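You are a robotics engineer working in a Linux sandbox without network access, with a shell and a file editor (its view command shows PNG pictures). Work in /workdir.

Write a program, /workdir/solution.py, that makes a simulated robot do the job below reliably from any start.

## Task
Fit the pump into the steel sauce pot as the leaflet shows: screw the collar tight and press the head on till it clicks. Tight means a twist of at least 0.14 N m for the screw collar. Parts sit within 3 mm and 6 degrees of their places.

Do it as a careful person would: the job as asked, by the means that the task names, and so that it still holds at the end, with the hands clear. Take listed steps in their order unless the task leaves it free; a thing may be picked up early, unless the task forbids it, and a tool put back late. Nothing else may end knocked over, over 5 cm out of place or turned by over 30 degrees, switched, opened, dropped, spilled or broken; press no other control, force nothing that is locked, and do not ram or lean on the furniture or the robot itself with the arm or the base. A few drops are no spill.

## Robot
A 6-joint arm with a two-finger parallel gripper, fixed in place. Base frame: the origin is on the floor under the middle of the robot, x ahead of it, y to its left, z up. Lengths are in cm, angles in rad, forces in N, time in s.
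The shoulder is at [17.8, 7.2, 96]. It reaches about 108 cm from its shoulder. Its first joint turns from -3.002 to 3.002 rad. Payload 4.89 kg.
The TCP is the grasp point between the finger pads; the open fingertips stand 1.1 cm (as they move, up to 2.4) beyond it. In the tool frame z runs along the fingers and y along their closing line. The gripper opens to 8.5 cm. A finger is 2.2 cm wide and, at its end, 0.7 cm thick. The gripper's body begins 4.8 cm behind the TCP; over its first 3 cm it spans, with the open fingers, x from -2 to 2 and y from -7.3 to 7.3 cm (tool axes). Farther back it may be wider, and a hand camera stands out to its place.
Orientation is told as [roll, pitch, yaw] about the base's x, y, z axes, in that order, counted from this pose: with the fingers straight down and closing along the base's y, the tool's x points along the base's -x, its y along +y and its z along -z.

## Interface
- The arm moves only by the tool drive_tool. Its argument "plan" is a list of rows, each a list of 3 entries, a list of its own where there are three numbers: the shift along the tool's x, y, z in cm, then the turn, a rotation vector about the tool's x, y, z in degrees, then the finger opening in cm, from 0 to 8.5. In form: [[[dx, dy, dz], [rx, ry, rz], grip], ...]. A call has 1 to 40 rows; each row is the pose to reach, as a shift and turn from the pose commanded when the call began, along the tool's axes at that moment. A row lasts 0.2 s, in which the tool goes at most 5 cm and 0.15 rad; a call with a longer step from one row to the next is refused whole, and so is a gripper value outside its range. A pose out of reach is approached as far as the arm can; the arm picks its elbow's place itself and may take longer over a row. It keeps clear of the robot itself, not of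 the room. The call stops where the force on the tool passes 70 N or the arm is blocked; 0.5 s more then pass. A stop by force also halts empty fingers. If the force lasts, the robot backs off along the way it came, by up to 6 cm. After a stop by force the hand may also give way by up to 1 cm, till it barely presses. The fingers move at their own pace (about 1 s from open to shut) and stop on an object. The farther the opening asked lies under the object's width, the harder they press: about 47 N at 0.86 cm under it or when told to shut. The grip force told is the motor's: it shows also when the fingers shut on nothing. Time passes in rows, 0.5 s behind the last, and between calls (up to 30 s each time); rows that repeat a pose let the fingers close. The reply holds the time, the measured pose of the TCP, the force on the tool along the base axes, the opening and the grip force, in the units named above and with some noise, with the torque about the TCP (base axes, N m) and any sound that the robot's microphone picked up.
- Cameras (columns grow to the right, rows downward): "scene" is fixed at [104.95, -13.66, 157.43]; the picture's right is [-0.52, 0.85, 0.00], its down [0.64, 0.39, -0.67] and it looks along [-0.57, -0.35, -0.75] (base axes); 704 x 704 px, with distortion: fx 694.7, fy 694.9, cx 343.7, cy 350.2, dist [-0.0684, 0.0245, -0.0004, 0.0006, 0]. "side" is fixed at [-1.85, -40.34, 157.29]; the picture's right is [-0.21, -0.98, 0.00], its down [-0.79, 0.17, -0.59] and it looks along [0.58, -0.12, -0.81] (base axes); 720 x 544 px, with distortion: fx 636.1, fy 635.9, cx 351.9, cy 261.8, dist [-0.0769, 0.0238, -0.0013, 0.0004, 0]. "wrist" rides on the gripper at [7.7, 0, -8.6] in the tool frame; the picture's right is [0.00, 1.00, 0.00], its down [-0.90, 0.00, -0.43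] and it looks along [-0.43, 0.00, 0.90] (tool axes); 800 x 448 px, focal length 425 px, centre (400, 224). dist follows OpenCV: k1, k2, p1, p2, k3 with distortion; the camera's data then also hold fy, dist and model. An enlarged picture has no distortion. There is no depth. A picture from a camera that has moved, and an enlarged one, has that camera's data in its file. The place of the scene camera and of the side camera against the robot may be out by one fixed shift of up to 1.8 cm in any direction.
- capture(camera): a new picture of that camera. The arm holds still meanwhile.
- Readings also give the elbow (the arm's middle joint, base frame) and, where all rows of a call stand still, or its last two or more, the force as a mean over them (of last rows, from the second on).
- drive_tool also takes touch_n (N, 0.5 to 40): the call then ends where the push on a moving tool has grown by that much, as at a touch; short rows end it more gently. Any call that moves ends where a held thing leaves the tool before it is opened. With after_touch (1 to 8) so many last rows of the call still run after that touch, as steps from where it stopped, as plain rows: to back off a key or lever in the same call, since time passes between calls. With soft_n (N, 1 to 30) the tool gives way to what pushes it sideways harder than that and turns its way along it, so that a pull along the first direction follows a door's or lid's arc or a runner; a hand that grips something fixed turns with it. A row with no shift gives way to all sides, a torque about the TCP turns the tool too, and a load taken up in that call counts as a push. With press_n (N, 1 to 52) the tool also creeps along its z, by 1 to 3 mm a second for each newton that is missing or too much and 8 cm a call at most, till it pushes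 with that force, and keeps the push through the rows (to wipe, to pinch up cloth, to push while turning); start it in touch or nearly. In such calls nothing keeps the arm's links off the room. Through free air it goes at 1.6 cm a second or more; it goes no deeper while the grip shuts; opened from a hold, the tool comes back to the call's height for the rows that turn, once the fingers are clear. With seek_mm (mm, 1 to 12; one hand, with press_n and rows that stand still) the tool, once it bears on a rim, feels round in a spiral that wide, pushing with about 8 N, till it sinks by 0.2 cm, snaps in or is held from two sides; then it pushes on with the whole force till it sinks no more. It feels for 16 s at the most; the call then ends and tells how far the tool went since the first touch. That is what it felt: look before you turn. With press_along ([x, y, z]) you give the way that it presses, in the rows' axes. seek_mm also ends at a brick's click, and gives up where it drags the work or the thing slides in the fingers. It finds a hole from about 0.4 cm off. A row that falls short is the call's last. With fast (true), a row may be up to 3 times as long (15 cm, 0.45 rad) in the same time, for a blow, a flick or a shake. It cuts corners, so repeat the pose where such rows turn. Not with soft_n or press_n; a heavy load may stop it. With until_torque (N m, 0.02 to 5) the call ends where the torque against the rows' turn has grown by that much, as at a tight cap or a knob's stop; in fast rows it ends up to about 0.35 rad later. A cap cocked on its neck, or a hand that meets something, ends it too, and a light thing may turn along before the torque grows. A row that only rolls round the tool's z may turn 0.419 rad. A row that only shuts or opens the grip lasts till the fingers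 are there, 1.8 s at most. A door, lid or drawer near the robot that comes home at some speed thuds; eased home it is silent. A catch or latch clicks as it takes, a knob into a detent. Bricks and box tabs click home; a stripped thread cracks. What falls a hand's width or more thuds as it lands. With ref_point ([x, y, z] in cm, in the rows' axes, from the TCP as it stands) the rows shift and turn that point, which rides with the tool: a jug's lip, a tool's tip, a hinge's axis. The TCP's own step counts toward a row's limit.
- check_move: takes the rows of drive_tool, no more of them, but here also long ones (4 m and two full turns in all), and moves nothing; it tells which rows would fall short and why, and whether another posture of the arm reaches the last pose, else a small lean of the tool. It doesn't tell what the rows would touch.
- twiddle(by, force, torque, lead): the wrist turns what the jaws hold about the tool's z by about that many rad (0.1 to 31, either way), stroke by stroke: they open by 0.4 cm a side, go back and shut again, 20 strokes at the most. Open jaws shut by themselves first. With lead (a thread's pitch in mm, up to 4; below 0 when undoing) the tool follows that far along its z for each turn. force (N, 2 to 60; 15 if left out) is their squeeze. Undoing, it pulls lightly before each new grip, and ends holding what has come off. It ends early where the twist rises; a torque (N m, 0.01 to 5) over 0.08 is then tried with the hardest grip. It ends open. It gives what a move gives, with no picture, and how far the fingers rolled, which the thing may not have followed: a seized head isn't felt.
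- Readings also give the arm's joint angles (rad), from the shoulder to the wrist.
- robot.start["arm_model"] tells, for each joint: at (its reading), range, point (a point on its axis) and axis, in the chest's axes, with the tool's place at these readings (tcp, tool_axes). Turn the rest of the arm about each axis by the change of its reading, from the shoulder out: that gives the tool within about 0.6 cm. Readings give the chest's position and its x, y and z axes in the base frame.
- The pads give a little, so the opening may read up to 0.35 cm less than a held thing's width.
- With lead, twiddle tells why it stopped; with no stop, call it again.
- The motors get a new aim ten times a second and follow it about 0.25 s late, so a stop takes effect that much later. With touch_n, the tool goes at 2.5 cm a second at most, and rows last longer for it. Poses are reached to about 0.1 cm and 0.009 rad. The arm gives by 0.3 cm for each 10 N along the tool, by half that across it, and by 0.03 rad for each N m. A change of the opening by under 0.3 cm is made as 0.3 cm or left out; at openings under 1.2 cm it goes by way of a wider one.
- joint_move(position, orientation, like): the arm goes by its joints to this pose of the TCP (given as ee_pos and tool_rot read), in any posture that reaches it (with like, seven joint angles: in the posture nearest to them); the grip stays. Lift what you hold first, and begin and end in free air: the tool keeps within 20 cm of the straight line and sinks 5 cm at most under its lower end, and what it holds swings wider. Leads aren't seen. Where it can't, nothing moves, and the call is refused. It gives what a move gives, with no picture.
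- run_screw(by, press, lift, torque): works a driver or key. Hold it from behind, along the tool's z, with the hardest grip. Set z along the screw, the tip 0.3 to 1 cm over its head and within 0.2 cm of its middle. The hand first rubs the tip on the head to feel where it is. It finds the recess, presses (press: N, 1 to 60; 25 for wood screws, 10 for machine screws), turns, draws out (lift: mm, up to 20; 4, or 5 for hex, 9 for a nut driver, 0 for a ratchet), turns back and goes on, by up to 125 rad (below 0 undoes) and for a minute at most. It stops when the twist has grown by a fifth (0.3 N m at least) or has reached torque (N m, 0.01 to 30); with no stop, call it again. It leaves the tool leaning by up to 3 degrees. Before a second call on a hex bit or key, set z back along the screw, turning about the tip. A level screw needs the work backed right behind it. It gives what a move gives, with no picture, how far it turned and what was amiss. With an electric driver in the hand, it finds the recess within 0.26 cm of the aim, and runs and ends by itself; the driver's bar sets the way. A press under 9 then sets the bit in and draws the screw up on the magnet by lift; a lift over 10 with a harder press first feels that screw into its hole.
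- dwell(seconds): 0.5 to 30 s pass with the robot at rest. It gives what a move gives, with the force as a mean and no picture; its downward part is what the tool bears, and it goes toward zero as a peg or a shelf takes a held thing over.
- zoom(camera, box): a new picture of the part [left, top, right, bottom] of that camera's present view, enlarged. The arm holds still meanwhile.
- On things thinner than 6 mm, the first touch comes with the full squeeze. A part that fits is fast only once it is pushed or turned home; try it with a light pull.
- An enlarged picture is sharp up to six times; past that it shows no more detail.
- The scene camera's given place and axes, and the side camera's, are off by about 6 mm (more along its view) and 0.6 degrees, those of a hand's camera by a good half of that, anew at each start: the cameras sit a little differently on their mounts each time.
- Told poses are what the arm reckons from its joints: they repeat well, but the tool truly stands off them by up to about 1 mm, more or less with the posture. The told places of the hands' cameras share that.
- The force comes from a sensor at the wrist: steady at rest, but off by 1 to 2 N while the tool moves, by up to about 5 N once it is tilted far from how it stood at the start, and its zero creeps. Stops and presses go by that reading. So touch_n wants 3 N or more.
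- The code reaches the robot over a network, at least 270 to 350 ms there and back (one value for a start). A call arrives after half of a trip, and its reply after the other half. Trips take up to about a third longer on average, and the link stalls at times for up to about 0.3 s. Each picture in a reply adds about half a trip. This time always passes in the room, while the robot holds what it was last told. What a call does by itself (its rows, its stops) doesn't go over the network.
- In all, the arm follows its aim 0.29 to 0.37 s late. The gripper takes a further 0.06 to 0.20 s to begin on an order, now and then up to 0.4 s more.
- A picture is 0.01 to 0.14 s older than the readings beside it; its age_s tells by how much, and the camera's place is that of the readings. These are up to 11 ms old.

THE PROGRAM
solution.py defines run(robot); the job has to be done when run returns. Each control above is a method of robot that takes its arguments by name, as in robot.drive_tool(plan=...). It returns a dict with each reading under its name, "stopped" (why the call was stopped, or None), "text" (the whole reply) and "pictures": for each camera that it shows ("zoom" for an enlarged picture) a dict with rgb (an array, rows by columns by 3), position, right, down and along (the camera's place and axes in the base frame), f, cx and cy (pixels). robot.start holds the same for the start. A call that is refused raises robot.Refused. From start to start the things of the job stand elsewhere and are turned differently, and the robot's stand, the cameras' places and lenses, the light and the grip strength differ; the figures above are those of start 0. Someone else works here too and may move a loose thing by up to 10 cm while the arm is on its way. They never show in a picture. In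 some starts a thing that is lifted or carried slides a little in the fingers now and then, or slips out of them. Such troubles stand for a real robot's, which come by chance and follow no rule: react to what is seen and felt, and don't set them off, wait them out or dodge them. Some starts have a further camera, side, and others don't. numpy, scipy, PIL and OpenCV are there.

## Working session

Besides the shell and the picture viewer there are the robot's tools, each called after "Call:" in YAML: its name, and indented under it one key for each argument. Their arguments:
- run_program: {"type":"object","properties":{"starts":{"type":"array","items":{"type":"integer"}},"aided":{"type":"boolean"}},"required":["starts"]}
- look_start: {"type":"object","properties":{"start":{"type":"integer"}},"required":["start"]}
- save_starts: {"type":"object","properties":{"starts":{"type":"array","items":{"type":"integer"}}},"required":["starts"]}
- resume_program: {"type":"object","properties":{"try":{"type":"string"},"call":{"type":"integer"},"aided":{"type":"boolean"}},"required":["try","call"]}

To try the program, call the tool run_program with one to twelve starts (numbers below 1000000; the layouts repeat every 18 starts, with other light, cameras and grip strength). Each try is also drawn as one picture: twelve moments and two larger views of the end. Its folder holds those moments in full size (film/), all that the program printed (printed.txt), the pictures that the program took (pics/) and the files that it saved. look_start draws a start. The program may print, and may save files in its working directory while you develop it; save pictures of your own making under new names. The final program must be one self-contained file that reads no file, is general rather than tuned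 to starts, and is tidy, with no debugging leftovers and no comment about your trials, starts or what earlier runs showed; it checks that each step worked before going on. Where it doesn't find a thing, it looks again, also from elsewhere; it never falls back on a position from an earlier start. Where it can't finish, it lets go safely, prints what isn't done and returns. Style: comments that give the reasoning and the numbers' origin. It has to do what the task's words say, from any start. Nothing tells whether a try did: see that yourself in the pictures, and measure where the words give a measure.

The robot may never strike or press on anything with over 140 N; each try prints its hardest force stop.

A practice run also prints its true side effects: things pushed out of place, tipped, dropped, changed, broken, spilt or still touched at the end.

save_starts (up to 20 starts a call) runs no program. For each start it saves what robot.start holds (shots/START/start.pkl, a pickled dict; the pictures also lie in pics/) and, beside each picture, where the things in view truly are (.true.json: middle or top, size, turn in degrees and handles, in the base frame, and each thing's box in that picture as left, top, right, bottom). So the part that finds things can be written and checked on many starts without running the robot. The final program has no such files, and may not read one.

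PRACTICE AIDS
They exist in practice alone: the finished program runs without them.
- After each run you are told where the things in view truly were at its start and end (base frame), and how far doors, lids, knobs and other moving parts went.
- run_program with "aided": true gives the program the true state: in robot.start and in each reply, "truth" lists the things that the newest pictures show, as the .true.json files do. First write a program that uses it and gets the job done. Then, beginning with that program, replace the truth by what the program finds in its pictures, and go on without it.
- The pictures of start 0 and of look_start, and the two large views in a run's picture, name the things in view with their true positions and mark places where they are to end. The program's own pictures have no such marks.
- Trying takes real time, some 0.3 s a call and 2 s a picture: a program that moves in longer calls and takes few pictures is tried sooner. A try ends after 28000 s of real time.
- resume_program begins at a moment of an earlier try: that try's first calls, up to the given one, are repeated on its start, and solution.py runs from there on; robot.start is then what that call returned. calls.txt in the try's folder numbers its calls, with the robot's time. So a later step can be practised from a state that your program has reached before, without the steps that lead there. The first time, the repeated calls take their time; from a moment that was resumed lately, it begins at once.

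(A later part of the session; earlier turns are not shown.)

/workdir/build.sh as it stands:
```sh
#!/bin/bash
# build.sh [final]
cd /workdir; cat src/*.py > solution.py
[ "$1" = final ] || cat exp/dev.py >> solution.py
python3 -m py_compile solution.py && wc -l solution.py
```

```bash
cd /workdir && cat src/60_grasps.py src/70_scout.py
```

```text
# --------------------------------------------------------------------------------------
# Planning how to take a part, and how to bring it into the pot or back onto the table.
# --------------------------------------------------------------------------------------

MOST_TILT = np.radians(57)     # beyond this the wrist comes down to the table
STANDOFF, LIFT, FINGER_PLAY = 5.0, 3.0, 1.3


def tilt_of(tools):
    return angle_between(tools[..., :3, 2], -UP)


def backed(tools, distance):
    return tools @ shift([0, 0, -distance])


def raised(poses, height):
    return shift(height * UP) @ poses


@functools.lru_cache(maxsize=None)
def grasps_of(part):
    """Tool poses in the part's frame, the width at each, its slant and a merit.
    The pads close across the axis; the slant is the approach's angle from the part's top.
    A lying part is taken at about 45 degrees, so the hand leans 45 degrees the other way
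    when the part is upright, and no second grip is needed."""
    tools, rows = [], []
    for (rank, (radius, bottom, top, reach)), degrees, aside, flip in itertools.product(
            enumerate(part.grips), (0, 12, 25, 36, 45, 54, 70, 90, 110, 126, 135, 155, 180),
            (-0.8, -0.5, -0.3, 0, 0.15, 0.3, 0.45), (1, -1)):
        slant = np.radians(degrees)
        corner = reach - bottom + PAD_HALF_WIDTH * np.sin(slant)
        level = bottom + corner if degrees < 60 else top - corner if degrees > 120 else (bottom + top) / 2
        tips = frame_of_axes([0, flip, 0], -heading(0, slant), (aside, 0, level))
        x, _, z = carry(invert(tips), np.arange(bottom + 0.05, top, 0.1)[:, None] * UP).T
        # The length of the axis between the pads; less is counted close to their edges.
        contact = 0.1 * (ramp(-abs(x), -PAD_HALF_WIDTH, -0.6) * ramp(-z, 0, 0.3) * (-z < PAD_LENGTH)).sum()
        if contact < 0.35:
            continue
        around = spin(circle_steps(24)) @ backed(tips, fingertip(2 * radius))
        own = [part.distance(carry(backed(around, back), np.concatenate(hand_points(round(2 * radius + play, 1)))),
                             np.eye(4)).min(1) if not part.lathed else
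               part.distance(carry(backed(around[0], back), np.concatenate(hand_points(round(2 * radius + play, 1)))),
                             np.eye(4)).min()
               for back, play in ((0, 0.15), (0, FINGER_PLAY), (1, FINGER_PLAY), (2.5, FINGER_PLAY))]
        clear = np.broadcast_to((own[0] > 0) & (np.min(own[1:], 0) > 0.15), 24)
        # The camera measures best from beside the part's free end, and with the spout toward it.
        merit = (min(contact, 1.6) - 0.6 * slant - 0.4 * rank - 0.2 * abs(aside) * np.cos(slant) ** 2
                 - 1.5 * np.maximum(around[:, 2, 0], 0) + (0 if part.lathed else 0.6 * around[:, 0, 0]))
        tools.append(around[clear])
        rows.append(np.c_[np.full(24, 2 * radius), np.full(24, slant), merit][clear])
    return np.concatenate(tools), *np.concatenate(rows).T


def like_poses(part, pose):
    """The poses in which the part looks as in this one: round parts with their x upward, so
    that the grasps include the most upright, and the spring either way round."""
    poses = [pose]
    if part.name == "spring":
        poses.append(pose @ shift(2 * part.middle) @ DOWN)
    if part.lathed:
        poses = [each @ spin(np.arctan2(each[2, 1], each[2, 0])) for each in poses]
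    return poses


class Planner:
    def __init__(self, room):
        self.room, self.hand, self.arm = room, room.hand, room.arm

    def strain(self, tools):
        """A cost for the arm's way there, for a nearly straight elbow and a wrist near its end."""
        joints = self.arm.joints(tools)
        cost = (0.1 * abs(joints - self.hand.joints).max(-1) + ramp(-joints[..., 2], -0.6, -0.2)
                + 0.6 * ramp(abs(joints[..., 5]), 2.5, 3.0))
        return np.where(np.isfinite(cost), cost, np.inf)

    def picks(self, part, pose, most_slant):
        """Clear grasps of the part lying so, the best first: (its pose, grasp, width)."""
        grasps, widths, slants, merits = grasps_of(part)
        poses = np.array(like_poses(part, pose))
        which, index = np.divmod(np.arange(len(poses) * len(grasps)), len(grasps))
        tools = poses[which] @ grasps[index]
        merit = merits[index] - 0.6 * tilt_of(tools) - self.strain(tools)
        merit[(tilt_of(tools) > MOST_TILT) | (slants[index] > most_slant)] = -np.inf
        order = [k for k in np.argsort(-merit) if np.isfinite(merit[k])]
        ready = []
        for first in range(0, len(order), 60):
            batch = np.array(order[first:first + 60])
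            for width in set(widths[index[batch]]):
                left = batch[widths[index[batch]] == width]
                gaps = np.full(len(left), 1.5)
                for move, play in ((lambda t: t, FINGER_PLAY), (lambda t: t, 0), (lambda t: raised(t, LIFT), 0),
                                   (lambda t: backed(t, 2), FINGER_PLAY), (lambda t: backed(t, STANDOFF), FINGER_PLAY)):
                    gaps = np.minimum(gaps, self.room.clearance(move(tools[left]), width + play, [part], flat=2.5))
                    left, gaps = left[gaps > 0.2], gaps[gaps > 0.2]
                ready += zip(merit[left] + 1.2 * np.sqrt(gaps), left)
            # Room adds 1.5 at most, so these can't be outdone by any grasp still unchecked.
            bound = merit[order[first + 60]] + 1.5 if first + 60 < len(order) else -np.inf
            ready.sort()
            while ready and ready[-1][0] >= bound:
                k = ready.pop()[1]
                yield poses[which[k]], grasps[index[k]], widths[index[k]]

    def release_height(self, part, hold, width):
        """How low the held part's origin goes: till it bears, or as far as the fingers let."""
        if part.landing is not None:
            return part.landing
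        lowest = carry(invert(hold), hand_points(round(width, 1))[0])[:, 2].min()
        return part.entry + 0.2 - lowest

    def insertion(self, part, hold, width, wanted=None):
        """The yaw at which the part, held so, can best be set into the pot; None if at none."""
        low = self.release_height(part, hold, width)
        if low > part.entry - 0.85 and part.landing is None:
            return None
        yaws = circle_steps(36) + (wanted or 0)
        tools = shift(self.room.pot.pose[:3, 3]) @ spin(yaws) @ invert(hold)
        if tilt_of(tools[0]) > MOST_TILT + 0.15:
            return None
        ends = raised(tools, min(low, part.seat) if part.name == "head" else low), raised(tools, part.entry + 1)
        near = np.min([self.room.clearance(end, width + FINGER_PLAY, [part]) for end in ends], 0)
        around = np.min([self.room.clearance(end, width + FINGER_PLAY, (self.room.pot, *self.room.parts))
                         for end in (*ends, backed(ends[0], STANDOFF))], 0)
        costs = self.strain(ends[0]) + self.strain(ends[1]) + 2 * ramp(-around, -4, 0)
        if wanted is not None:
            costs += 3 * (yaws != yaws[0])
        costs[(near < 0.05) | (around < 0.3)] = np.inf
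        return yaws[costs.argmin()] if np.isfinite(costs.min()) else None

    def direct_pick(self, part, pose):
        """A grasp with which the part can go straight into the pot, or None."""
        for pick in itertools.islice(self.picks(part, pose, np.radians(55)), 40):
            if self.insertion(part, invert(pick[1]), pick[2]) is not None:
                return pick
        return None

    def layings(self, part, hold, width):
        """Poses on free table in which the held part can be let go, the most upright first,
        then those with its top toward the robot."""
        found = []
        for rest, spot in itertools.product(part.rests, self.room.free_spots(part)):
            rolled = rest @ spin(circle_steps(72 if part.lathed else 1))
            rest = rolled[tilt_of(rolled @ invert(hold)).argmin()]
            poses = shift(spot) @ spin(circle_steps(12)) @ rest
            tools = poses @ invert(hold)
            if tilt_of(tools[0]) < MOST_TILT:
                gaps = np.min([self.room.clearance(end, width + FINGER_PLAY, [part], flat=10)
                               for end in (tools, raised(tools, LIFT), backed(tools, STANDOFF))], 0)
                outward = poses[:, :3, 2] @ heading(self.arm.out_from_shoulder(spot)[0])
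                costs = self.strain(tools) + outward - 4 * rest[2, 2] + ramp(-gaps, -2, 0)
                found += zip(costs[gaps > 0.2], poses[gaps > 0.2])
        return [pose for _, pose in sorted(found, key=lambda entry: entry[0])]

    def better_laying(self, part, hold, width):
        """Where to lay the held part so that it can be taken directly, or is at least more upright."""
        poses = self.layings(part, hold, width)
        for pose in poses[:3]:
            if self.direct_pick(part, pose):
                return pose
        return poses[0] if poses and poses[0][2, 2] > part.pose[2, 2] + 0.6 else None

    def shifting_pick(self, part):
        """For a part out of reach, hemmed in or upside down: a grasp to lay it better with."""
        tried = set()
        for pick in itertools.islice(self.picks(part, part.pose, np.pi), 600):
            kind = round(pick[1][2, 2], 2), pick[1][2, 0] > 0, pick[2]
            if kind not in tried:
                tried.add(kind)
                if self.better_laying(part, invert(pick[1]), pick[2]) is not None:
                    return pick
        return None


# --------------------------------------------------------------------------------------
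# Looking for things.
# --------------------------------------------------------------------------------------

# Camera places for a survey: azimuth from the work's middle, distance from the first joint,
# lean outward (rad). At 48 cm over the table each view spans about 90 x 45 cm.
SURVEY = [(0.0, 48, 0.3), (-0.33, 46, 0.3), (-0.25, 69, 0.3), (0.28, 69, 0.3), (0.35, 46, 0.3)]
WIDER_SURVEY = [(0.7, 50, 0.2), (0.5, 72, 0.4), (0.03, 76, 0.4), (0.0, 66, -0.1),
                (-0.5, 72, 0.4), (-0.7, 50, 0.2)]
SURVEY_HEIGHT = 26            # over the shoulder: the fingers stay 10 cm over a leaflet
TABLE_BELOW_SHOULDER = 22     # about; the pot gives the table's height exactly
FOUND = 0.55                  # true poses meet 0.7 or more of their edges, wrong ones under 0.45
LOOSE = freedom((0.4, 0.4, 0.5), (0.1, 0.1, 0.12))
LEVEL = freedom((0.3, 0.3, 0), (0, 0, 0.06))


class Scout:
    """Keeps the room's picture of things true."""

    def __init__(self, room, start):
        self.room, self.hand, self.arm = room, room.hand, room.arm
        # The scene camera is aimed at the work; that tells where to begin.
        scene = camera_pose(start["pictures"]["scene"])
        drop = self.arm.shoulder[2] - TABLE_BELOW_SHOULDER - scene[2, 3]
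        self.middle = scene[:3, 3] + scene[:3, 2] * drop / scene[2, 2]
        self.label = None

    def overviews(self, pattern):
        views = []
        for azimuth, distance, lean in pattern:
            azimuth += self.arm.out_from_shoulder(self.middle)[0]
            camera = frame_of_axes(heading(azimuth, np.pi / 2 - lean), heading(azimuth, np.pi - lean),
                                   self.arm.shoulder + distance * heading(azimuth) + SURVEY_HEIGHT * UP)
            tool = camera @ invert(self.hand.eye.mount)
            if self.room.clearance(tool[None], OPEN, load=self.room.load())[0] > 1:
                self.room.go(tool, None if self.hand.part else OPEN)
                views.append(self.hand.view())
        return views

    def look(self, points, distance, preference, without=(), radius=None, yaw=0.0):
        tool = self.room.viewpoint(points, distance, preference, without, yaw)
        self.room.go(tool, None if self.hand.part else OPEN)
        if radius:
            return self.hand.view(np.mean(points, 0), radius)
        view = self.hand.view()
        self.room.clutter.carve(view, self.room.things())
        return view

    @staticmethod
    def anew(views, point, slope=0.5):
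        """A preference for that slope and a direction 50 degrees from those of the views."""
        def cost(_, directions):
            apart = [angle_between(directions, view.camera[:3, 3] - point) for view in views]
            return (1.5 * abs(angle_between(directions, UP) - slope)
                    + 3 * (0.9 - np.min(apart + [np.full(len(directions), 0.9)], 0)))
        return cost

    @staticmethod
    def from_side(azimuth, slope):
        """A preference for that direction, with the hand upright."""
        return lambda tools, directions: (3 * angle_between(directions, heading(azimuth, slope))
                                          + tilt_of(tools))

    def chart(self, views):
        room = self.room
        room.clutter = Clutter(self.arm, self.middle, room.table)
        for view in views:
            room.clutter.carve(view, room.things())

    def begin(self):
        """Survey the table, find the pot, and by it the table's height and the camera's error."""
        room, views = self.room, []
        self.hand.line(raised(self.hand.pose, 10))
        for pattern in (SURVEY, WIDER_SURVEY):
            views += self.overviews(pattern)
            self.hand.eye.learn_table(views)
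            heights = self.middle[2] + POT_SHOULDER + np.arange(-8.0, 9.0)
            for foot in find_pots(views, heights, self.middle, 55)[:3]:
                room.table, room.pot.pose = foot[2], shift(foot)
                self.chart(views)
                if self.calibrate():
                    return self.take_stock(views)
        raise Setback("the pot wasn't found")

    def calibrate(self):
        """The pot's rims from four sides, near and far, fix both its place and the camera's
        mount (said to be out by about 3 mm and 0.4 degrees), to about 0.3 mm."""
        room, eye, pot = self.room, self.hand.eye, self.room.pot
        top = pot.pose[:3, 3] + POT_SHOULDER * UP
        inward = self.arm.out_from_shoulder(top)[0] + np.pi
        views = [self.look(top[None] + 1.5 * UP, distance, self.from_side(inward + azimuth, slope),
                           [pot], radius=8.5)
                 for azimuth, slope, distance in ((2.4, 0.3, 21), (0.8, 0.7, 29), (-0.8, 0.3, 21), (-2.4, 0.6, 28))]
        fit = Fit(pot, pot.pose, views, freedom((0.5, 0.5, 0.8)), reach=1.5,
                  lens=freedom([0.35] * 3, [0.007] * 3))
        if fit.quality < FOUND:
            return False
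        eye.error = eye.error @ fit.error
        room.table, pot.pose = fit.pose[2, 3], fit.pose
        self.label = find_label(views, pot.pose[:3, 3])[0]
        return True

    def take_stock(self, views):
        """Find the stand and the loose parts in these overviews, the plainest first."""
        room = self.room
        barrel, spring, plunger, collar, head = room.parts
        loose = [part for part in (collar, head, barrel, plunger, spring)
                 if not part.fitted and part is not self.hand.part]
        for thing in [room.stand] + loose:
            thing.pose = None
        self.chart(views)
        on_table = lambda places: room.clutter.table_inset(places) > -2.5
        for _, poses in find(room.stand, views, room.table, on_table, room.things())[:1]:
            self.measure(room.stand, poses, views)
        for part in loose:
            found = find(part, views, room.table, on_table, room.things(room.stand))
            part.leads = [poses[0] for _, poses in found[:3]]
            part.pose = part.leads[0] if found and found[0][0] > 0.55 else None
        self.chart(views)

    def survey(self, wider):
        views = self.overviews(SURVEY + WIDER_SURVEY * wider)
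        if not self.sight_pot(views):
            self.refind_pot(views)
        self.take_stock(views)

    def measure(self, thing, guesses, views):
        """Take the best fit from these guesses as the thing's pose, if it is good enough."""
        room, others = self.room, self.room.things(thing)
        if thing is room.stand:
            # Its plate looks alike end for end; the posts tell.
            fit = max((Fit(thing, guess @ spin(yaw), views, LEVEL, others)
                       for guess in guesses for yaw in (0, np.pi)), key=lambda fit: fit.weight)
        else:
            fit = max((Fit(thing, guess, views, LOOSE, others) for guess in guesses),
                      key=lambda fit: fit.weight)
            # Most things lie flat on the table or the stand, which is surer than any picture.
            for rest, level in itertools.product(thing.rests, (0, PLATE_TOP)):
                flat = self.laid_flat(thing, fit.pose, rest, room.table + level)
                if flat is not None:
                    laid = Fit(thing, flat, views, LEVEL, others, reach=0.5)
                    if laid.quality > fit.quality - 0.06:
                        fit = laid
                        break
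        if fit.quality > FOUND:
            thing.pose = fit.pose
        return fit.quality > FOUND

    @staticmethod
    def laid_flat(thing, pose, rest, level):
        """The pose turned into that rest on that level; None if it is far from it."""
        down = -rest[2, :3]
        if thing.lathed:
            down = carry(spin(np.arctan2(-pose[2, 1], -pose[2, 0]) - np.arctan2(down[1], down[0])), down)
        centre = carry(pose, thing.middle)
        flat = shift(centre) @ aligning(pose[:3, :3] @ down, -UP) @ shift(-centre) @ pose
        lift = level - carry(flat, thing.corners)[:, 2].min()
        askew = angle_between(pose[:3, :3] @ down, -UP)
        return raised(flat, lift) if abs(lift) < 0.4 and askew * thing.size < 0.35 else None

    def search_near(self, thing, place, views):
        """Candidates within 13 cm: someone may have moved it by 10."""
        return find(thing, views, self.room.table, lambda places: norm(places - place) < 13,
                    self.room.things(thing, self.room.stand))

    def examine(self, part, guess):
        """Measure a part from two sides, following it if it isn't where it was."""
        views = []
        for _ in range(4):
            centre = carry(guess, part.middle)
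            views.append(self.look(part.landmarks(guess), 20 + part.size,
                                   self.anew(views[-1:], centre), [part]))
            found = self.search_near(part, centre, views[-2:]) or self.search_near(part, centre, views[-1:])
            if len(views) > 1 and any(self.measure(part, poses, views[-2:]) for _, poses in found[:2]):
                self.check_neighbours(part, views[-2:])
                return True
            if found:
                guess = found[0][1][0]
            elif len(views) > 1:
                break
        part.pose = None
        return False

    def check_neighbours(self, part, views):
        """The fingers will pass close to what lies round the part, so measure that too."""
        room = self.room
        for thing in room.things(part, room.pot):
            in_view = all(view.read(view.free, view.pixels(thing.centre)) for view in views)
            if in_view and norm(thing.centre - part.centre) < thing.size + 14 and not getattr(thing, "fitted", False):
                if not self.measure(thing, [thing.pose], views):
                    any(self.measure(thing, poses, views)
                        for _, poses in self.search_near(thing, thing.centre, views)[:1])
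        top = room.pot.pose[:3, 3] + POT_SHOULDER * UP
        if any(view.read(view.free, view.pixels(top + ring(POT_RADIUS, 0))).mean() > 0.8 for view in views):
            if not self.sight_pot(views[-1:]) and not self.sight_pot(views[:1]):
                self.refind_pot(views)

    def locate(self, part):
        """Where it was last, then the other likely places, then a new and a wider survey."""
        for effort in range(3):
            if effort:
                self.survey(wider=effort > 1)
            guesses = [] if part.pose is None else [part.pose]
            guesses += [lead for lead in part.leads if lead is not part.pose]
            part.leads = []
            if any(self.examine(part, guess) for guess in guesses):
                return
        raise Setback(f"the {part.name} wasn't found")

    def sight_pot(self, views):
        """Measure the pot, if it is within about a centimetre of where it was."""
        room = self.room
        fit = Fit(room.pot, room.pot.pose, views, freedom((0.3, 0.3, 0)), room.things(room.pot))
        if fit.quality > FOUND - 0.1:
            room.place_pot(fit.pose)
        return fit.quality > FOUND - 0.1

    def refind_pot(self, views):
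        """The pot has been moved: look for it in these views, then from high above."""
        room = self.room
        old = room.pot.pose
        for _ in range(3):
            for foot in find_pots(views, [room.table + POT_SHOULDER], old[:3, 3], 22)[:2]:
                room.place_pot(shift(foot))
                if self.sight_pot(views[-2:]):
                    return
            room.place_pot(old)
            top = old[:3, 3] + POT_SHOULDER * UP
            views = [self.look(top[None], 36, self.anew(views[-1:], top, 0.3), room.things())]
        raise Setback("the pot is gone from its place")

    def measure_label(self):
        """The label's direction, from where it was last seen or else from other sides."""
        pot, views = self.room.pot, []
        for other_side in (0, 2.1, -2.1, 0, 0):
            foot = pot.pose[:3, 3]
            azimuth = self.label + other_side
            wall = foot + (POT_RADIUS + 0.3) * heading(azimuth + np.array([-0.6, 0, 0.6])) + 6.5 * UP
            views.append(self.look(wall, 25, self.from_side(azimuth, 0.9)))
            if not self.sight_pot(views[-1:]):
                self.refind_pot(views[-1:])
                views = views[-1:]
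            azimuth, sure = find_label(views, pot.pose[:3, 3])
            if sure or len(views) > 2:
                self.label = azimuth
            if sure:
                return
        raise Setback("the pot's label wasn't found")
```

```bash
cd /workdir && cat src/80_job.py exp/dev.py
```

```text
# --------------------------------------------------------------------------------------
# The job.
# --------------------------------------------------------------------------------------

ATTEMPTS = 8
SQUEEZE = 0.9          # cm under a part's width: the full 47 N, and all parts are rigid
TIGHT = 0.14           # N m, as the task asks
HOLD_DOWN = 10.0       # N on the collar; without it the light pot turns along on the table
MOST_PRESS = 55.0      # N; push fits take 45 N at most
SPOUT_TOLERANCE = np.radians(2.5)     # well inside the 6 degrees allowed


class Job:
    def __init__(self, robot):
        self.hand = Hand(robot)
        self.room = Room(self.hand)
        self.scout, self.planner = Scout(self.room, robot.start), Planner(self.room)
        self.barrel, self.spring, self.plunger, self.collar, self.head = self.room.parts
        self.steps = [("find the pot and the parts", self.scout.begin),
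                      ("set the barrel into the pot", lambda: self.fit(self.barrel)),
                      ("drop the spring into the barrel", lambda: self.fit(self.spring)),
                      ("set the plunger on the spring", lambda: self.fit(self.plunger)),
                      ("put the collar on", lambda: self.fit(self.collar)),
                      ("screw the collar tight", self.tighten),
                      ("press the head on", lambda: self.fit(self.head)),
                      ("turn the spout over the label", self.aim_spout)]

    def do(self):
        for number, (_, step) in enumerate(self.steps):
            for _ in range(ATTEMPTS):
                try:
                    step()
                    break
                except (Setback, self.hand.robot.Refused) as setback:
                    reason = setback
                    self.back_off()
            else:
                self.let_go()
                print(f"Not done ({reason}):", "; ".join(name for name, _ in self.steps[number:]))
                return
        self.withdraw()

    # ---- Taking and laying down ----

    def back_off(self):
        """Out of whatever the fingers are at; a held part stays held."""
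        hand = self.hand
        try:
            if not hand.part:
                hand.fingers(max(hand.order, min(hand.opening + FINGER_PLAY + SQUEEZE, OPEN)))
            for goal in (raised(backed(hand.pose, 3), 2), backed(hand.pose, 3), raised(hand.pose, 3)):
                if np.isfinite(hand.arm.joints(goal)).all():
                    hand.line(goal)
                    break
        except (Setback, hand.robot.Refused):
            pass

    def let_go(self):
        hand = self.hand
        try:
            if hand.part:
                for pose in self.planner.layings(hand.part, hand.hold, hand.held_width)[:1]:
                    self.lay_down(pose)
            self.withdraw()
        except (Setback, hand.robot.Refused):
            self.back_off()

    def withdraw(self):
        """Hands clear: up over everything on the table."""
        hand = self.hand
        if self.room.table is not None:
            azimuth, distance = hand.arm.out_from_shoulder(hand.pose[:3, 3])
            place = hand.arm.shoulder + min(distance, 50) * heading(azimuth)
            self.room.go(shift(np.r_[place[:2], self.room.table + 36]) @ spin(azimuth) @ DOWN)

    def close_on(self, part, width):
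        """Shut the fingers; the pads' give makes a width read up to 0.35 cm less."""
        hand = self.hand
        hand.fingers(width - SQUEEZE)
        if not -0.4 < hand.opening - width < 0.25:
            raise Setback(f"the fingers didn't close on the {part.name}")

    def take(self, part, pose, grasp, width):
        hand, room = self.hand, self.room
        room.go(backed(pose @ grasp, STANDOFF), width + FINGER_PLAY)
        # It may have been moved while the arm was on its way.
        fit = Fit(part, pose, [hand.view()], freedom((0.15, 0.15, 0), (0, 0, 0.03 * (abs(pose[2, 2]) < 0.9 or not part.lathed))),
                  room.things(part), reach=0.6)
        if fit.quality < FOUND - 0.15:
            raise Setback(f"the {part.name} isn't where it was")
        part.pose = fit.pose
        tool = part.pose @ grasp
        hand.land(backed(tool, STANDOFF - 1))
        if hand.feel(tool):
            raise Setback(f"the fingers met something beside the {part.name}")
        self.close_on(part, width)
        # The pads have centred it between them; in their plane it lies as it lay.
        off = (invert(hand.pose) @ tool)[:3, 3] * [1, 0, 1]
        hand.part, hand.hold, hand.held_width = part, shift(off) @ invert(grasp), hand.opening
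        way_out = part.pose[:3, 2] * self.depth_in_pot(part) + LIFT * UP
        hand.line(shift(way_out) @ hand.pose, pace=1.5)

    def depth_in_pot(self, part):
        offset = (part.pose - self.room.pot.pose)[:3, 3]
        over_neck = norm((part.centre - self.room.pot.centre)[:2]) < 2.5 and part.pose[2, 2] > 0.8
        return max(part.entry - offset[2] - 2, 0) if over_neck else 0

    def lay_down(self, pose):
        hand = self.hand
        tool = pose @ invert(hand.hold)
        self.room.go(raised(tool, LIFT))
        hand.feel(raised(tool, -0.4), careful=[0.4])
        hand.release(hand.held_width + FINGER_PLAY)
        hand.line(backed(hand.pose, STANDOFF))

    def fetch(self, part):
        """Get the part into the hand in a way that lets it be fitted, by a second or third
        grip where it lies badly."""
        hand, planner = self.hand, self.planner
        for _ in range(5):
            if not hand.part:
                if part.pose is None or not self.depth_in_pot(part):
                    self.scout.locate(part)
                pick = planner.direct_pick(part, part.pose) or planner.shifting_pick(part)
                if pick is None:
                    raise Setback(f"there is no room to take the {part.name}")
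                self.take(part, *pick)
            if planner.insertion(part, hand.hold, hand.held_width) is not None:
                return
            pose = planner.better_laying(part, hand.hold, hand.held_width)
            poses = planner.layings(part, hand.hold, hand.held_width) if pose is None else [pose]
            if not poses:
                raise Setback(f"there is no room to lay the {part.name} down")
            self.lay_down(poses[0])
        raise Setback(f"the {part.name} couldn't be taken the right way")

    # ---- Fitting ----

    def fit(self, part):
        """One attempt to bring a part to its place, from whatever state it is in."""
        if part is self.head and not self.hand.part:
            self.scout.measure_label()
        self.fetch(part)
        self.insert(part)
        if part is self.head:
            self.press_head()
        self.hand.release(self.hand.held_width + FINGER_PLAY)
        self.hand.line(backed(self.hand.pose, STANDOFF))
        self.confirm(part)

    def measure_hold(self):
        """A part can slide and tip between the pads, but not leave their middle plane."""
        hand, part = self.hand, self.hand.part
        pose = hand.pose @ hand.hold
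        view = hand.view(carry(pose, part.middle), part.size + 1.5)
        free = freedom((0.25, 0.02, 0.35), (0.01, 0.08, 0.01 if part.lathed else 0.03), hand.pose[:3, :3])
        pads = carry(hand.pose, [0, 0, fingertip(hand.held_width) - 1])
        fit = Fit(part, pose, [view], free, pivot=pads, held=True)
        if fit.quality > FOUND - 0.15:
            hand.hold = invert(hand.pose) @ fit.pose

    def aim_point(self, part, view):
        """Where the opening or the stem's end is that the part has to meet."""
        room = self.room
        if part is self.barrel:
            return room.pot.pose[:3, 3] + NECK_TOP * UP
        guide, top, tip = ((self.barrel, 11.2, 0) if part in (self.spring, self.plunger)
                           else (self.plunger, 6.58, 0.025))
        fit = Fit(guide, guide.pose, [view], freedom((0.1, 0.1, 0), (tip, tip, 0)), room.things(guide), reach=0.4)
        if fit.quality > FOUND - 0.15:
            guide.pose = fit.pose
        return carry(guide.pose, top * UP)

    def sight(self, part, yaw):
        """From just beside the way in, measure the pot and the part in the fingers."""
        hand, room, scout = self.hand, self.room, self.scout
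        for _ in range(3):
            foot = room.pot.pose[:3, 3]
            hover = shift(foot + (part.entry + 1) * UP) @ spin(yaw) @ invert(hand.hold)
            joints = hand.arm.joints(hover)

            def cost(tools, directions):
                """Near the way in, and with bare table behind the held part."""
                cameras, ends = carry(tools, hand.eye.mount[:3, 3]), carry(tools, hand.hold[:3, 3])
                rays = (ends - cameras) / np.minimum((ends - cameras)[:, 2:], -1)
                behind = cameras + rays * (room.table - cameras[:, 2:])
                plain = np.min([room.clutter.distance(behind), room.clutter.table_inset(behind),
                                room.distance(behind, [room.pot])], 0)
                return (1.5 * norm(hand.arm.joints(tools) - joints) + ramp(-plain, -4, 0)
                        + 3 * ramp(angle_between(directions, UP), 0.6, 1.0))

            view = scout.look((foot + (POT_SHOULDER + part.entry) / 2 * UP)[None], 19, cost, room.things(),
                              yaw=np.arctan2(hover[0, 1], hover[1, 1]) * -1)
            if scout.sight_pot([view]):
                self.measure_hold()
                return self.aim_point(part, view)
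            scout.refind_pot([view])
        raise Setback("the pot can't be measured")

    def insert(self, part):
        """Lower the held part into its place by touch. Where it stops short, measure anew
        and try a millimetre to one side."""
        hand, room, planner = self.hand, self.room, self.planner
        yaw = self.scout.label if part is self.head else None
        for aside in [np.zeros(3)] * 2 + list(0.13 * heading(circle_steps(4))):
            for measured in (False, True):
                yaw = planner.insertion(part, hand.hold, hand.held_width, yaw)
                if yaw is None:
                    raise Setback(f"the {part.name} has slid too far in the fingers")
                if not measured:
                    aim = self.sight(part, yaw) + aside
            low = planner.release_height(part, hand.hold, hand.held_width)

            def tool_at(height, over):
                return shift(np.r_[over[:2], room.table + height]) @ spin(yaw) @ invert(hand.hold)

            hover = tool_at(part.entry + 0.8, aim)
            room.go(raised(hover, 0.6))
            hand.land(hover)
            # The collar's hole goes onto the stem first, and only then its skirt onto the neck.
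            legs = [(part.narrows[0] - 0.7, aim)] if part is self.collar else []
            legs.append((low - (0 if part.landing is None else 0.6),
                         room.pot.pose[:3, 3] if part is self.collar else aim))
            touched = any(hand.feel(tool_at(end, over), [height - end for height in part.narrows + [low]])
                          for end, over in legs)
            height = (hand.pose @ hand.hold)[2, 3] - room.table
            if touched == (part.landing is not None) and abs(height - low) < 0.45:
                return
            hand.line(raised(hand.pose, part.entry + 1.4 - height), pace=1.5)
        raise Setback(f"the {part.name} doesn't go in")

    def press_head(self):
        """The arm gives 0.3 cm for 10 N, so each step adds about 5 N. Stop at the click."""
        hand = self.hand
        hand.heard, rest = "", hand.force[2]
        for _ in range(24):
            step = shift(hand.pose[:3, :3].T @ (-0.16 * UP))
            hand.follow(np.array([hand.pose @ step] * 3))
            if hand.heard or hand.force[2] - rest > MOST_PRESS:
                break
        self.clicked = bool(hand.heard)
        hand.follow(np.array([raised(hand.pose, 0.03 * max(hand.force[2] - rest, 0))] * 2))

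    def inspect(self, part, heights=(0,)):
        """The part's pose on the pot, from two sides; None if it isn't seen there."""
        room, scout, views = self.room, self.scout, []
        for _ in range(2):
            top = room.pot.pose[:3, 3] + (part.seat + part.corners[:, 2].max() - 1.5) * UP
            views.append(scout.look(top[None], 24, scout.anew(views, top, 0.75), room.things()))
            if not scout.sight_pot(views[-1:]):
                scout.refind_pot(views[-1:])
                views = views[-1:]
        seat = room.seat_of(part) @ spin(np.arctan2(part.pose[1, 0], part.pose[0, 0]))
        free = freedom((0.15, 0.15, 0.5), (0.08, 0.08, 0 if part.lathed else 0.15))
        fit = max((Fit(part, raised(seat, height), views, free, room.things(part), pivot=top)
                   for height in heights), key=lambda fit: fit.weight)
        return fit.pose if fit.quality > FOUND - 0.1 else None

    def confirm(self, part):
        """See that the part, let go, sits as it should."""
        room = self.room
        if part is self.spring:
            part.pose = room.seat_of(part)
            mouth = carry(self.barrel.pose, 11.2 * UP)
            self.scout.look(mouth[None], 20, lambda _, directions: 8 * angle_between(directions, UP),
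                            room.things(), radius=3)
        else:
            part.pose = self.inspect(part, (0, 1.5, 3))
            if part.pose is None:
                raise Setback(f"the {part.name} isn't on the pot")
            proud = part.pose[2, 3] - room.table - (part.landing if part is self.collar else part.seat)
            if proud > 0.3 or angle_between(part.pose[:3, 2], UP) > np.radians(5):
                raise Setback(f"the {part.name} doesn't sit right")
        part.fitted = True

    # ---- Turning ----

    def roll_range(self, place, opening):
        """The longest run of upright tool poses at this place, clockwise from above, that the
        wrist and the surroundings allow."""
        hand, room = self.hand, self.room
        tools = shift(place) @ spin(-circle_steps(60)) @ DOWN
        rolls = hand.arm.joints(tools)[:, 5]
        tools = tools[np.argsort(rolls)][:np.isfinite(rolls).sum()]
        runs, _ = ndimage.label(room.clearance(tools, opening, (room.pot, *room.parts)) > 1)
        if not runs.any():
            raise Setback("there is no room to turn the hand over the pot")
        return tools[runs == np.bincount(runs[runs > 0]).argmax()][1:-1]

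    def rolled(self, angle, pace):
        """Rows that roll the tool about its own axis from where it is."""
        count = int(abs(angle) / pace) + 1
        return self.hand.pose @ spin(angle * np.r_[np.arange(1, count + 1), count] / count)

    def tighten(self):
        """Screw the collar down in long strokes. The twist rises over the last 25 degrees, so
        0.1 N m ends the brisk part in time; the rest is turned slowly to twice what is asked."""
        hand, room, collar = self.hand, self.room, self.collar
        radius, _, _, reach = collar.grips[0]
        width, opening = 2 * radius, 2 * radius + 1.8
        pose = self.inspect(collar, (0.3,))
        if pose is None:
            raise Setback("the collar isn't on the pot")
        place = np.r_[room.pot.pose[:2, 3], pose[2, 3] + reach + 0.2 + fingertip(width)]
        stroke = self.roll_range(place, opening)
        span = 2 * np.pi / 60 * (len(stroke) - 1)
        room.go(raised(stroke[0], STANDOFF + 1), opening)
        hand.land(raised(stroke[0], STANDOFF))
        if hand.feel(stroke[0]):
            raise Setback("the fingers met the collar")
        snug, twist = False, 0.0
        for _ in range(int(20 / span) + 3):     # the thread runs about 13 rad
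            zero, left = hand.torque[2], span
            self.close_on(collar, width)
            while left > 0.1 and twist < 1.6 * TIGHT:
                roll = hand.joints[5]
                angle, pace, until = (min(left, 0.5), 0.025, 2 * TIGHT - twist) if snug else (left, 0.15, 0.1)
                stopped = not hand.follow(self.rolled(angle, pace), press_n=HOLD_DOWN, until_torque=until)
                left -= max(hand.joints[5] - roll, 0.02)
                snug, twist = snug or stopped, hand.torque[2] - zero
            hand.fingers(opening)
            if twist >= 1.6 * TIGHT:
                break
            hand.follow(self.rolled(left - span, 0.35))
        hand.line(raised(hand.pose, STANDOFF + 1))
        pose = self.inspect(collar)
        if pose is None or twist < 1.6 * TIGHT or pose[2, 3] - room.table - collar.seat > 0.25:
            raise Setback("the collar isn't tight")
        collar.pose = pose

    def aim_spout(self):
        """The leaflet has the spout over the label. The head turns freely on its plunger."""
        hand, room, head = self.hand, self.room, self.head
        radius, _, _, reach = head.grips[0]
        self.scout.measure_label()
        for _ in range(4):
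            off = wrap(np.arctan2(head.pose[1, 0], head.pose[0, 0]) - self.scout.label)
            if abs(off) < SPOUT_TOLERANCE:
                return
            place = carry(head.pose, (reach + fingertip(2 * radius)) * UP)
            stroke = self.roll_range(place, 2 * radius + FINGER_PLAY)
            stroke = stroke if off > 0 else stroke[::-1]
            # The pads must stand beside the spout, not on it.
            starts = np.flatnonzero(abs(stroke[:, :3, 0] @ head.pose[:3, 0]) > 0.75)
            if not len(starts):
                raise Setback("there is no room to turn the head")
            angle = np.sign(off) * min(abs(off), 2 * np.pi / 60 * (len(stroke) - 1 - starts[0]))
            room.go(raised(stroke[starts[0]], STANDOFF), 2 * radius + FINGER_PLAY)
            if hand.feel(stroke[starts[0]]):
                raise Setback("the fingers met the head")
            self.close_on(head, 2 * radius)
            hand.follow(self.rolled(angle, 0.1))
            hand.fingers(2 * radius + FINGER_PLAY)
            hand.line(raised(hand.pose, STANDOFF))
            head.pose = head.pose @ spin(-angle)
            self.confirm(head)
            self.scout.measure_label()
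        raise Setback("the spout doesn't stay over the label")


def run(robot):
    Job(robot).do()

# ======================= development hooks (not in the final program) =======================
import pickle, time, traceback
np.set_printoptions(precision=2, suppress=True, linewidth=200, legacy='1.25')
_log = open('log.txt', 'w'); _st = dict(clock=0, n=0, truth=None, depth=0, calls=0, job=None)
def log(*a): print(f"[{_st['clock']:.0f}s c{_st['calls']}]" + ' ' * _st['depth'], *a, file=_log, flush=True)
def _short(v):
    if isinstance(v, Thing): return v.name
    if isinstance(v, np.ndarray) and v.shape == (4, 4): return f"<{v[:3,3]} tilt{np.degrees(angle_between(v[:3,2],UP)):.1f} yaw{np.degrees(np.arctan2(v[1,0],v[0,0])):.0f}>"
    if isinstance(v, (bool, np.bool_, int, str)) or v is None: return str(v)
    if isinstance(v, float): return f'{v:.2f}'
    if isinstance(v, np.ndarray) and v.size <= 3: return str(v)
    if isinstance(v, tuple) and len(v) < 4: return '(' + ','.join(map(_short, v)) + ')'
    return '.'
def _trace(cls, *names):
    for name in names:
        if not hasattr(cls, name): continue
        def make(f, name):
            def g(self, *a, **k):
                log('>', name, *map(_short, a)); _st['depth'] += 1; t = time.process_time()
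                try:
                    r = f(self, *a, **k)
                    if r is not None or time.process_time() - t > 3: log('=', _short(r), f'cpu{time.process_time()-t:.0f}')
                    return r
                except Exception as e:
                    if not getattr(e, 'told', 0): e.told = 1; log('!!', repr(e)); print(f"{_st['clock']:.0f}s c{_st['calls']} {name}: {str(e)[:70]}")
                    raise
                finally: _st['depth'] -= 1
            return g
        setattr(cls, name, make(getattr(cls, name), name))
_trace(Scout, 'begin', 'calibrate', 'take_stock', 'survey', 'examine', 'locate', 'refind_pot', 'measure_label', 'check_neighbours')
_trace(Job, 'fit', 'fetch', 'take', 'lay_down', 'insert', 'sight', 'press_head', 'inspect', 'confirm', 'tighten', 'aim_spout', 'back_off', 'let_go', 'measure_hold', 'spring_inside', 'thumb_press')
_trace(Planner, 'direct_pick', 'shifting_pick')
_fit = Fit.__init__
def _fit_init(self, thing, guess, views, free, *a, **k):
    _fit(self, thing, guess, views, free, *a, **k)
    mid = (thing.corners.max(0) + thing.corners.min(0)) / 2; err = ''
    for t in getattr(views[-1], 'truth', None) or []:
        if thing.name in t['name']: err = f"TRUE err {carry(self.pose, mid) - t['centre']} tilt {t['tilt']}"
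    log(f'fit {thing.name} v{[v.n for v in views]} q{self.quality:.2f} w{self.weight:.0f}', _short(self.pose), 'moved', carry(self.pose, thing.middle) - carry(guess, thing.middle), err, ('lens ' + str(self.error[:3, 3]) + str(np.degrees(turn_of(self.error)))) if self.lens.size else '')
    _st.setdefault('fits', []).append(dict(name=thing.name, guess=guess, pose=self.pose, views=[v.n for v in views], free=free, q=self.quality, pivot=self.pivot, held=self.held, others=[(o.name, o.pose) for o in self.others]))
Fit.__init__ = _fit_init
_find = find
def find(thing, views, *a):
    r = _find(thing, views, *a); log('find', thing.name, [v.n for v in views], [(round(float(s), 2), len(p), carry(p[0], thing.middle).round(1).tolist()) for s, p in r[:3]]); return r
_view = View.__init__
def _view_init(self, eye, picture, tool, opening, hidden=()):
    _view(self, eye, picture, tool, opening, hidden); _st['n'] += 1; self.n = _st['n']; self.truth = _st['truth']
    p = dict(picture, tool=tool, width=opening, truth=self.truth, hidden=hidden); p['rgb'] = cv2.imencode('.png', picture['rgb'])[1]
    pickle.dump(p, open(f'v{self.n:03d}.pkl', 'wb'))
View.__init__ = _view_init
class _Robot:
    def __init__(self, robot): self._r = robot; self.start = robot.start; self.Refused = robot.Refused
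    def __getattr__(self, name):
        def call(**k):
            r = getattr(self._r, name)(**k); _st['calls'] += 1
            if 'pictures' in r and r['pictures']: _st['truth'] = r.get('truth')
            if 'clock' in r: _st['clock'] = r['clock']
            if name == 'drive_tool' and (len(k) > 1 or r['stopped'] or r.get('heard') or len(k['plan']) <= 3 and 'mean force' in r and abs(r['mean force'][2]) > 3):
                log('drive', len(k['plan']), {a: round(b, 2) for a, b in k.items() if a != 'plan'}, r['ee_pos'], 'F', r.get('mean force', r['ft_force']), 'Mz', r['ft_torque'][2], 'w', r['gripper_width'], 'q7', r['joint angles'][6], r.get('heard') or '', (r['stopped'] or '')[:90])
            return r
        return call
def run(robot):
    job = _st['job'] = Job(_Robot(robot))
    try: job.do()
    except Exception: log(traceback.format_exc()); print(traceback.format_exc()[-500:])
    pickle.dump(dict(fits=_st.get('fits'), error=job.hand.eye.error, tone=job.hand.eye.table_tone, mount=job.hand.eye.told_mount, table=job.room.table), open('state.pkl', 'wb'))
    print(f"end {_st['clock']:.0f}s pics {_st['n']} cpu {time.process_time():.0f}")
```

```bash
cd /workdir && ./build.sh && ls runs | tail -3
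```

```text
1975 solution.py
011_start52
011_start53
012_start13
```

Call:
run_program:
  starts: [8]
  aided: true

```text
start 8: the program ran to its end; ended at 11097 s after 7469 calls; force stops 0; side effects: none; picture: runs/013_start8/film.png
truly, at the start (base frame, cm): steel sauce pot middle [51.4, 43.1, 80.3], turned -10.0 degrees; pump barrel middle [29.3, 63.9, 75.3], turned 141.0 degrees; pump spring middle [50.3, 63.9, 75.8], turned -51.0 degrees; pump plunger middle [41.1, 61.7, 77.3], turned 132.0 degrees; screw collar middle [32.2, 49.7, 75.7], turned 77.0 degrees; pump head middle [51.3, 24.3, 75.5], turned 3.0 degrees
truly, at the end (base frame, cm): steel sauce pot middle [59.6, 71.6, 80.3], turned 30.0 degrees; pump barrel middle [59.7, 71.7, 82.6], turned -7.0 degrees; pump spring middle [59.5, 71.6, 84.0], turned 162.0 degrees; pump plunger middle [59.7, 71.7, 89.1], turned -176.0 degrees; screw collar middle [59.6, 71.6, 87.0], turned 112.0 degrees; pump head middle [51.3, 24.3, 75.5], turned 3.0 degrees; leaflet middle [76.8, 63.5, 87.3], turned -80.0 degrees; pump parts stand middle [41.8, 76.0, 76.2], turned -90.0 degrees
82s c29 take: the fingers didn't close on the barrel
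1866s c1118 tighten: the collar isn't tight
2990s c1894 tighten: the fingers didn't close on the collar
5287s c3532 tighten: the collar isn't tight
6783s c4539 tighten: the fingers didn't close on the collar
9115s c6131 tighten: the collar isn't tight
11090s c7465 tighten: the fingers didn't close on the collar
11092s c7466 inspect: there is no clear way for the arm
11094s c7467 inspect: there is no clear way for the arm
Not done (there is no clear way for the arm): screw the collar tight; press the head on; turn the spout over the label
end 11097s pics 63 cpu 73
```

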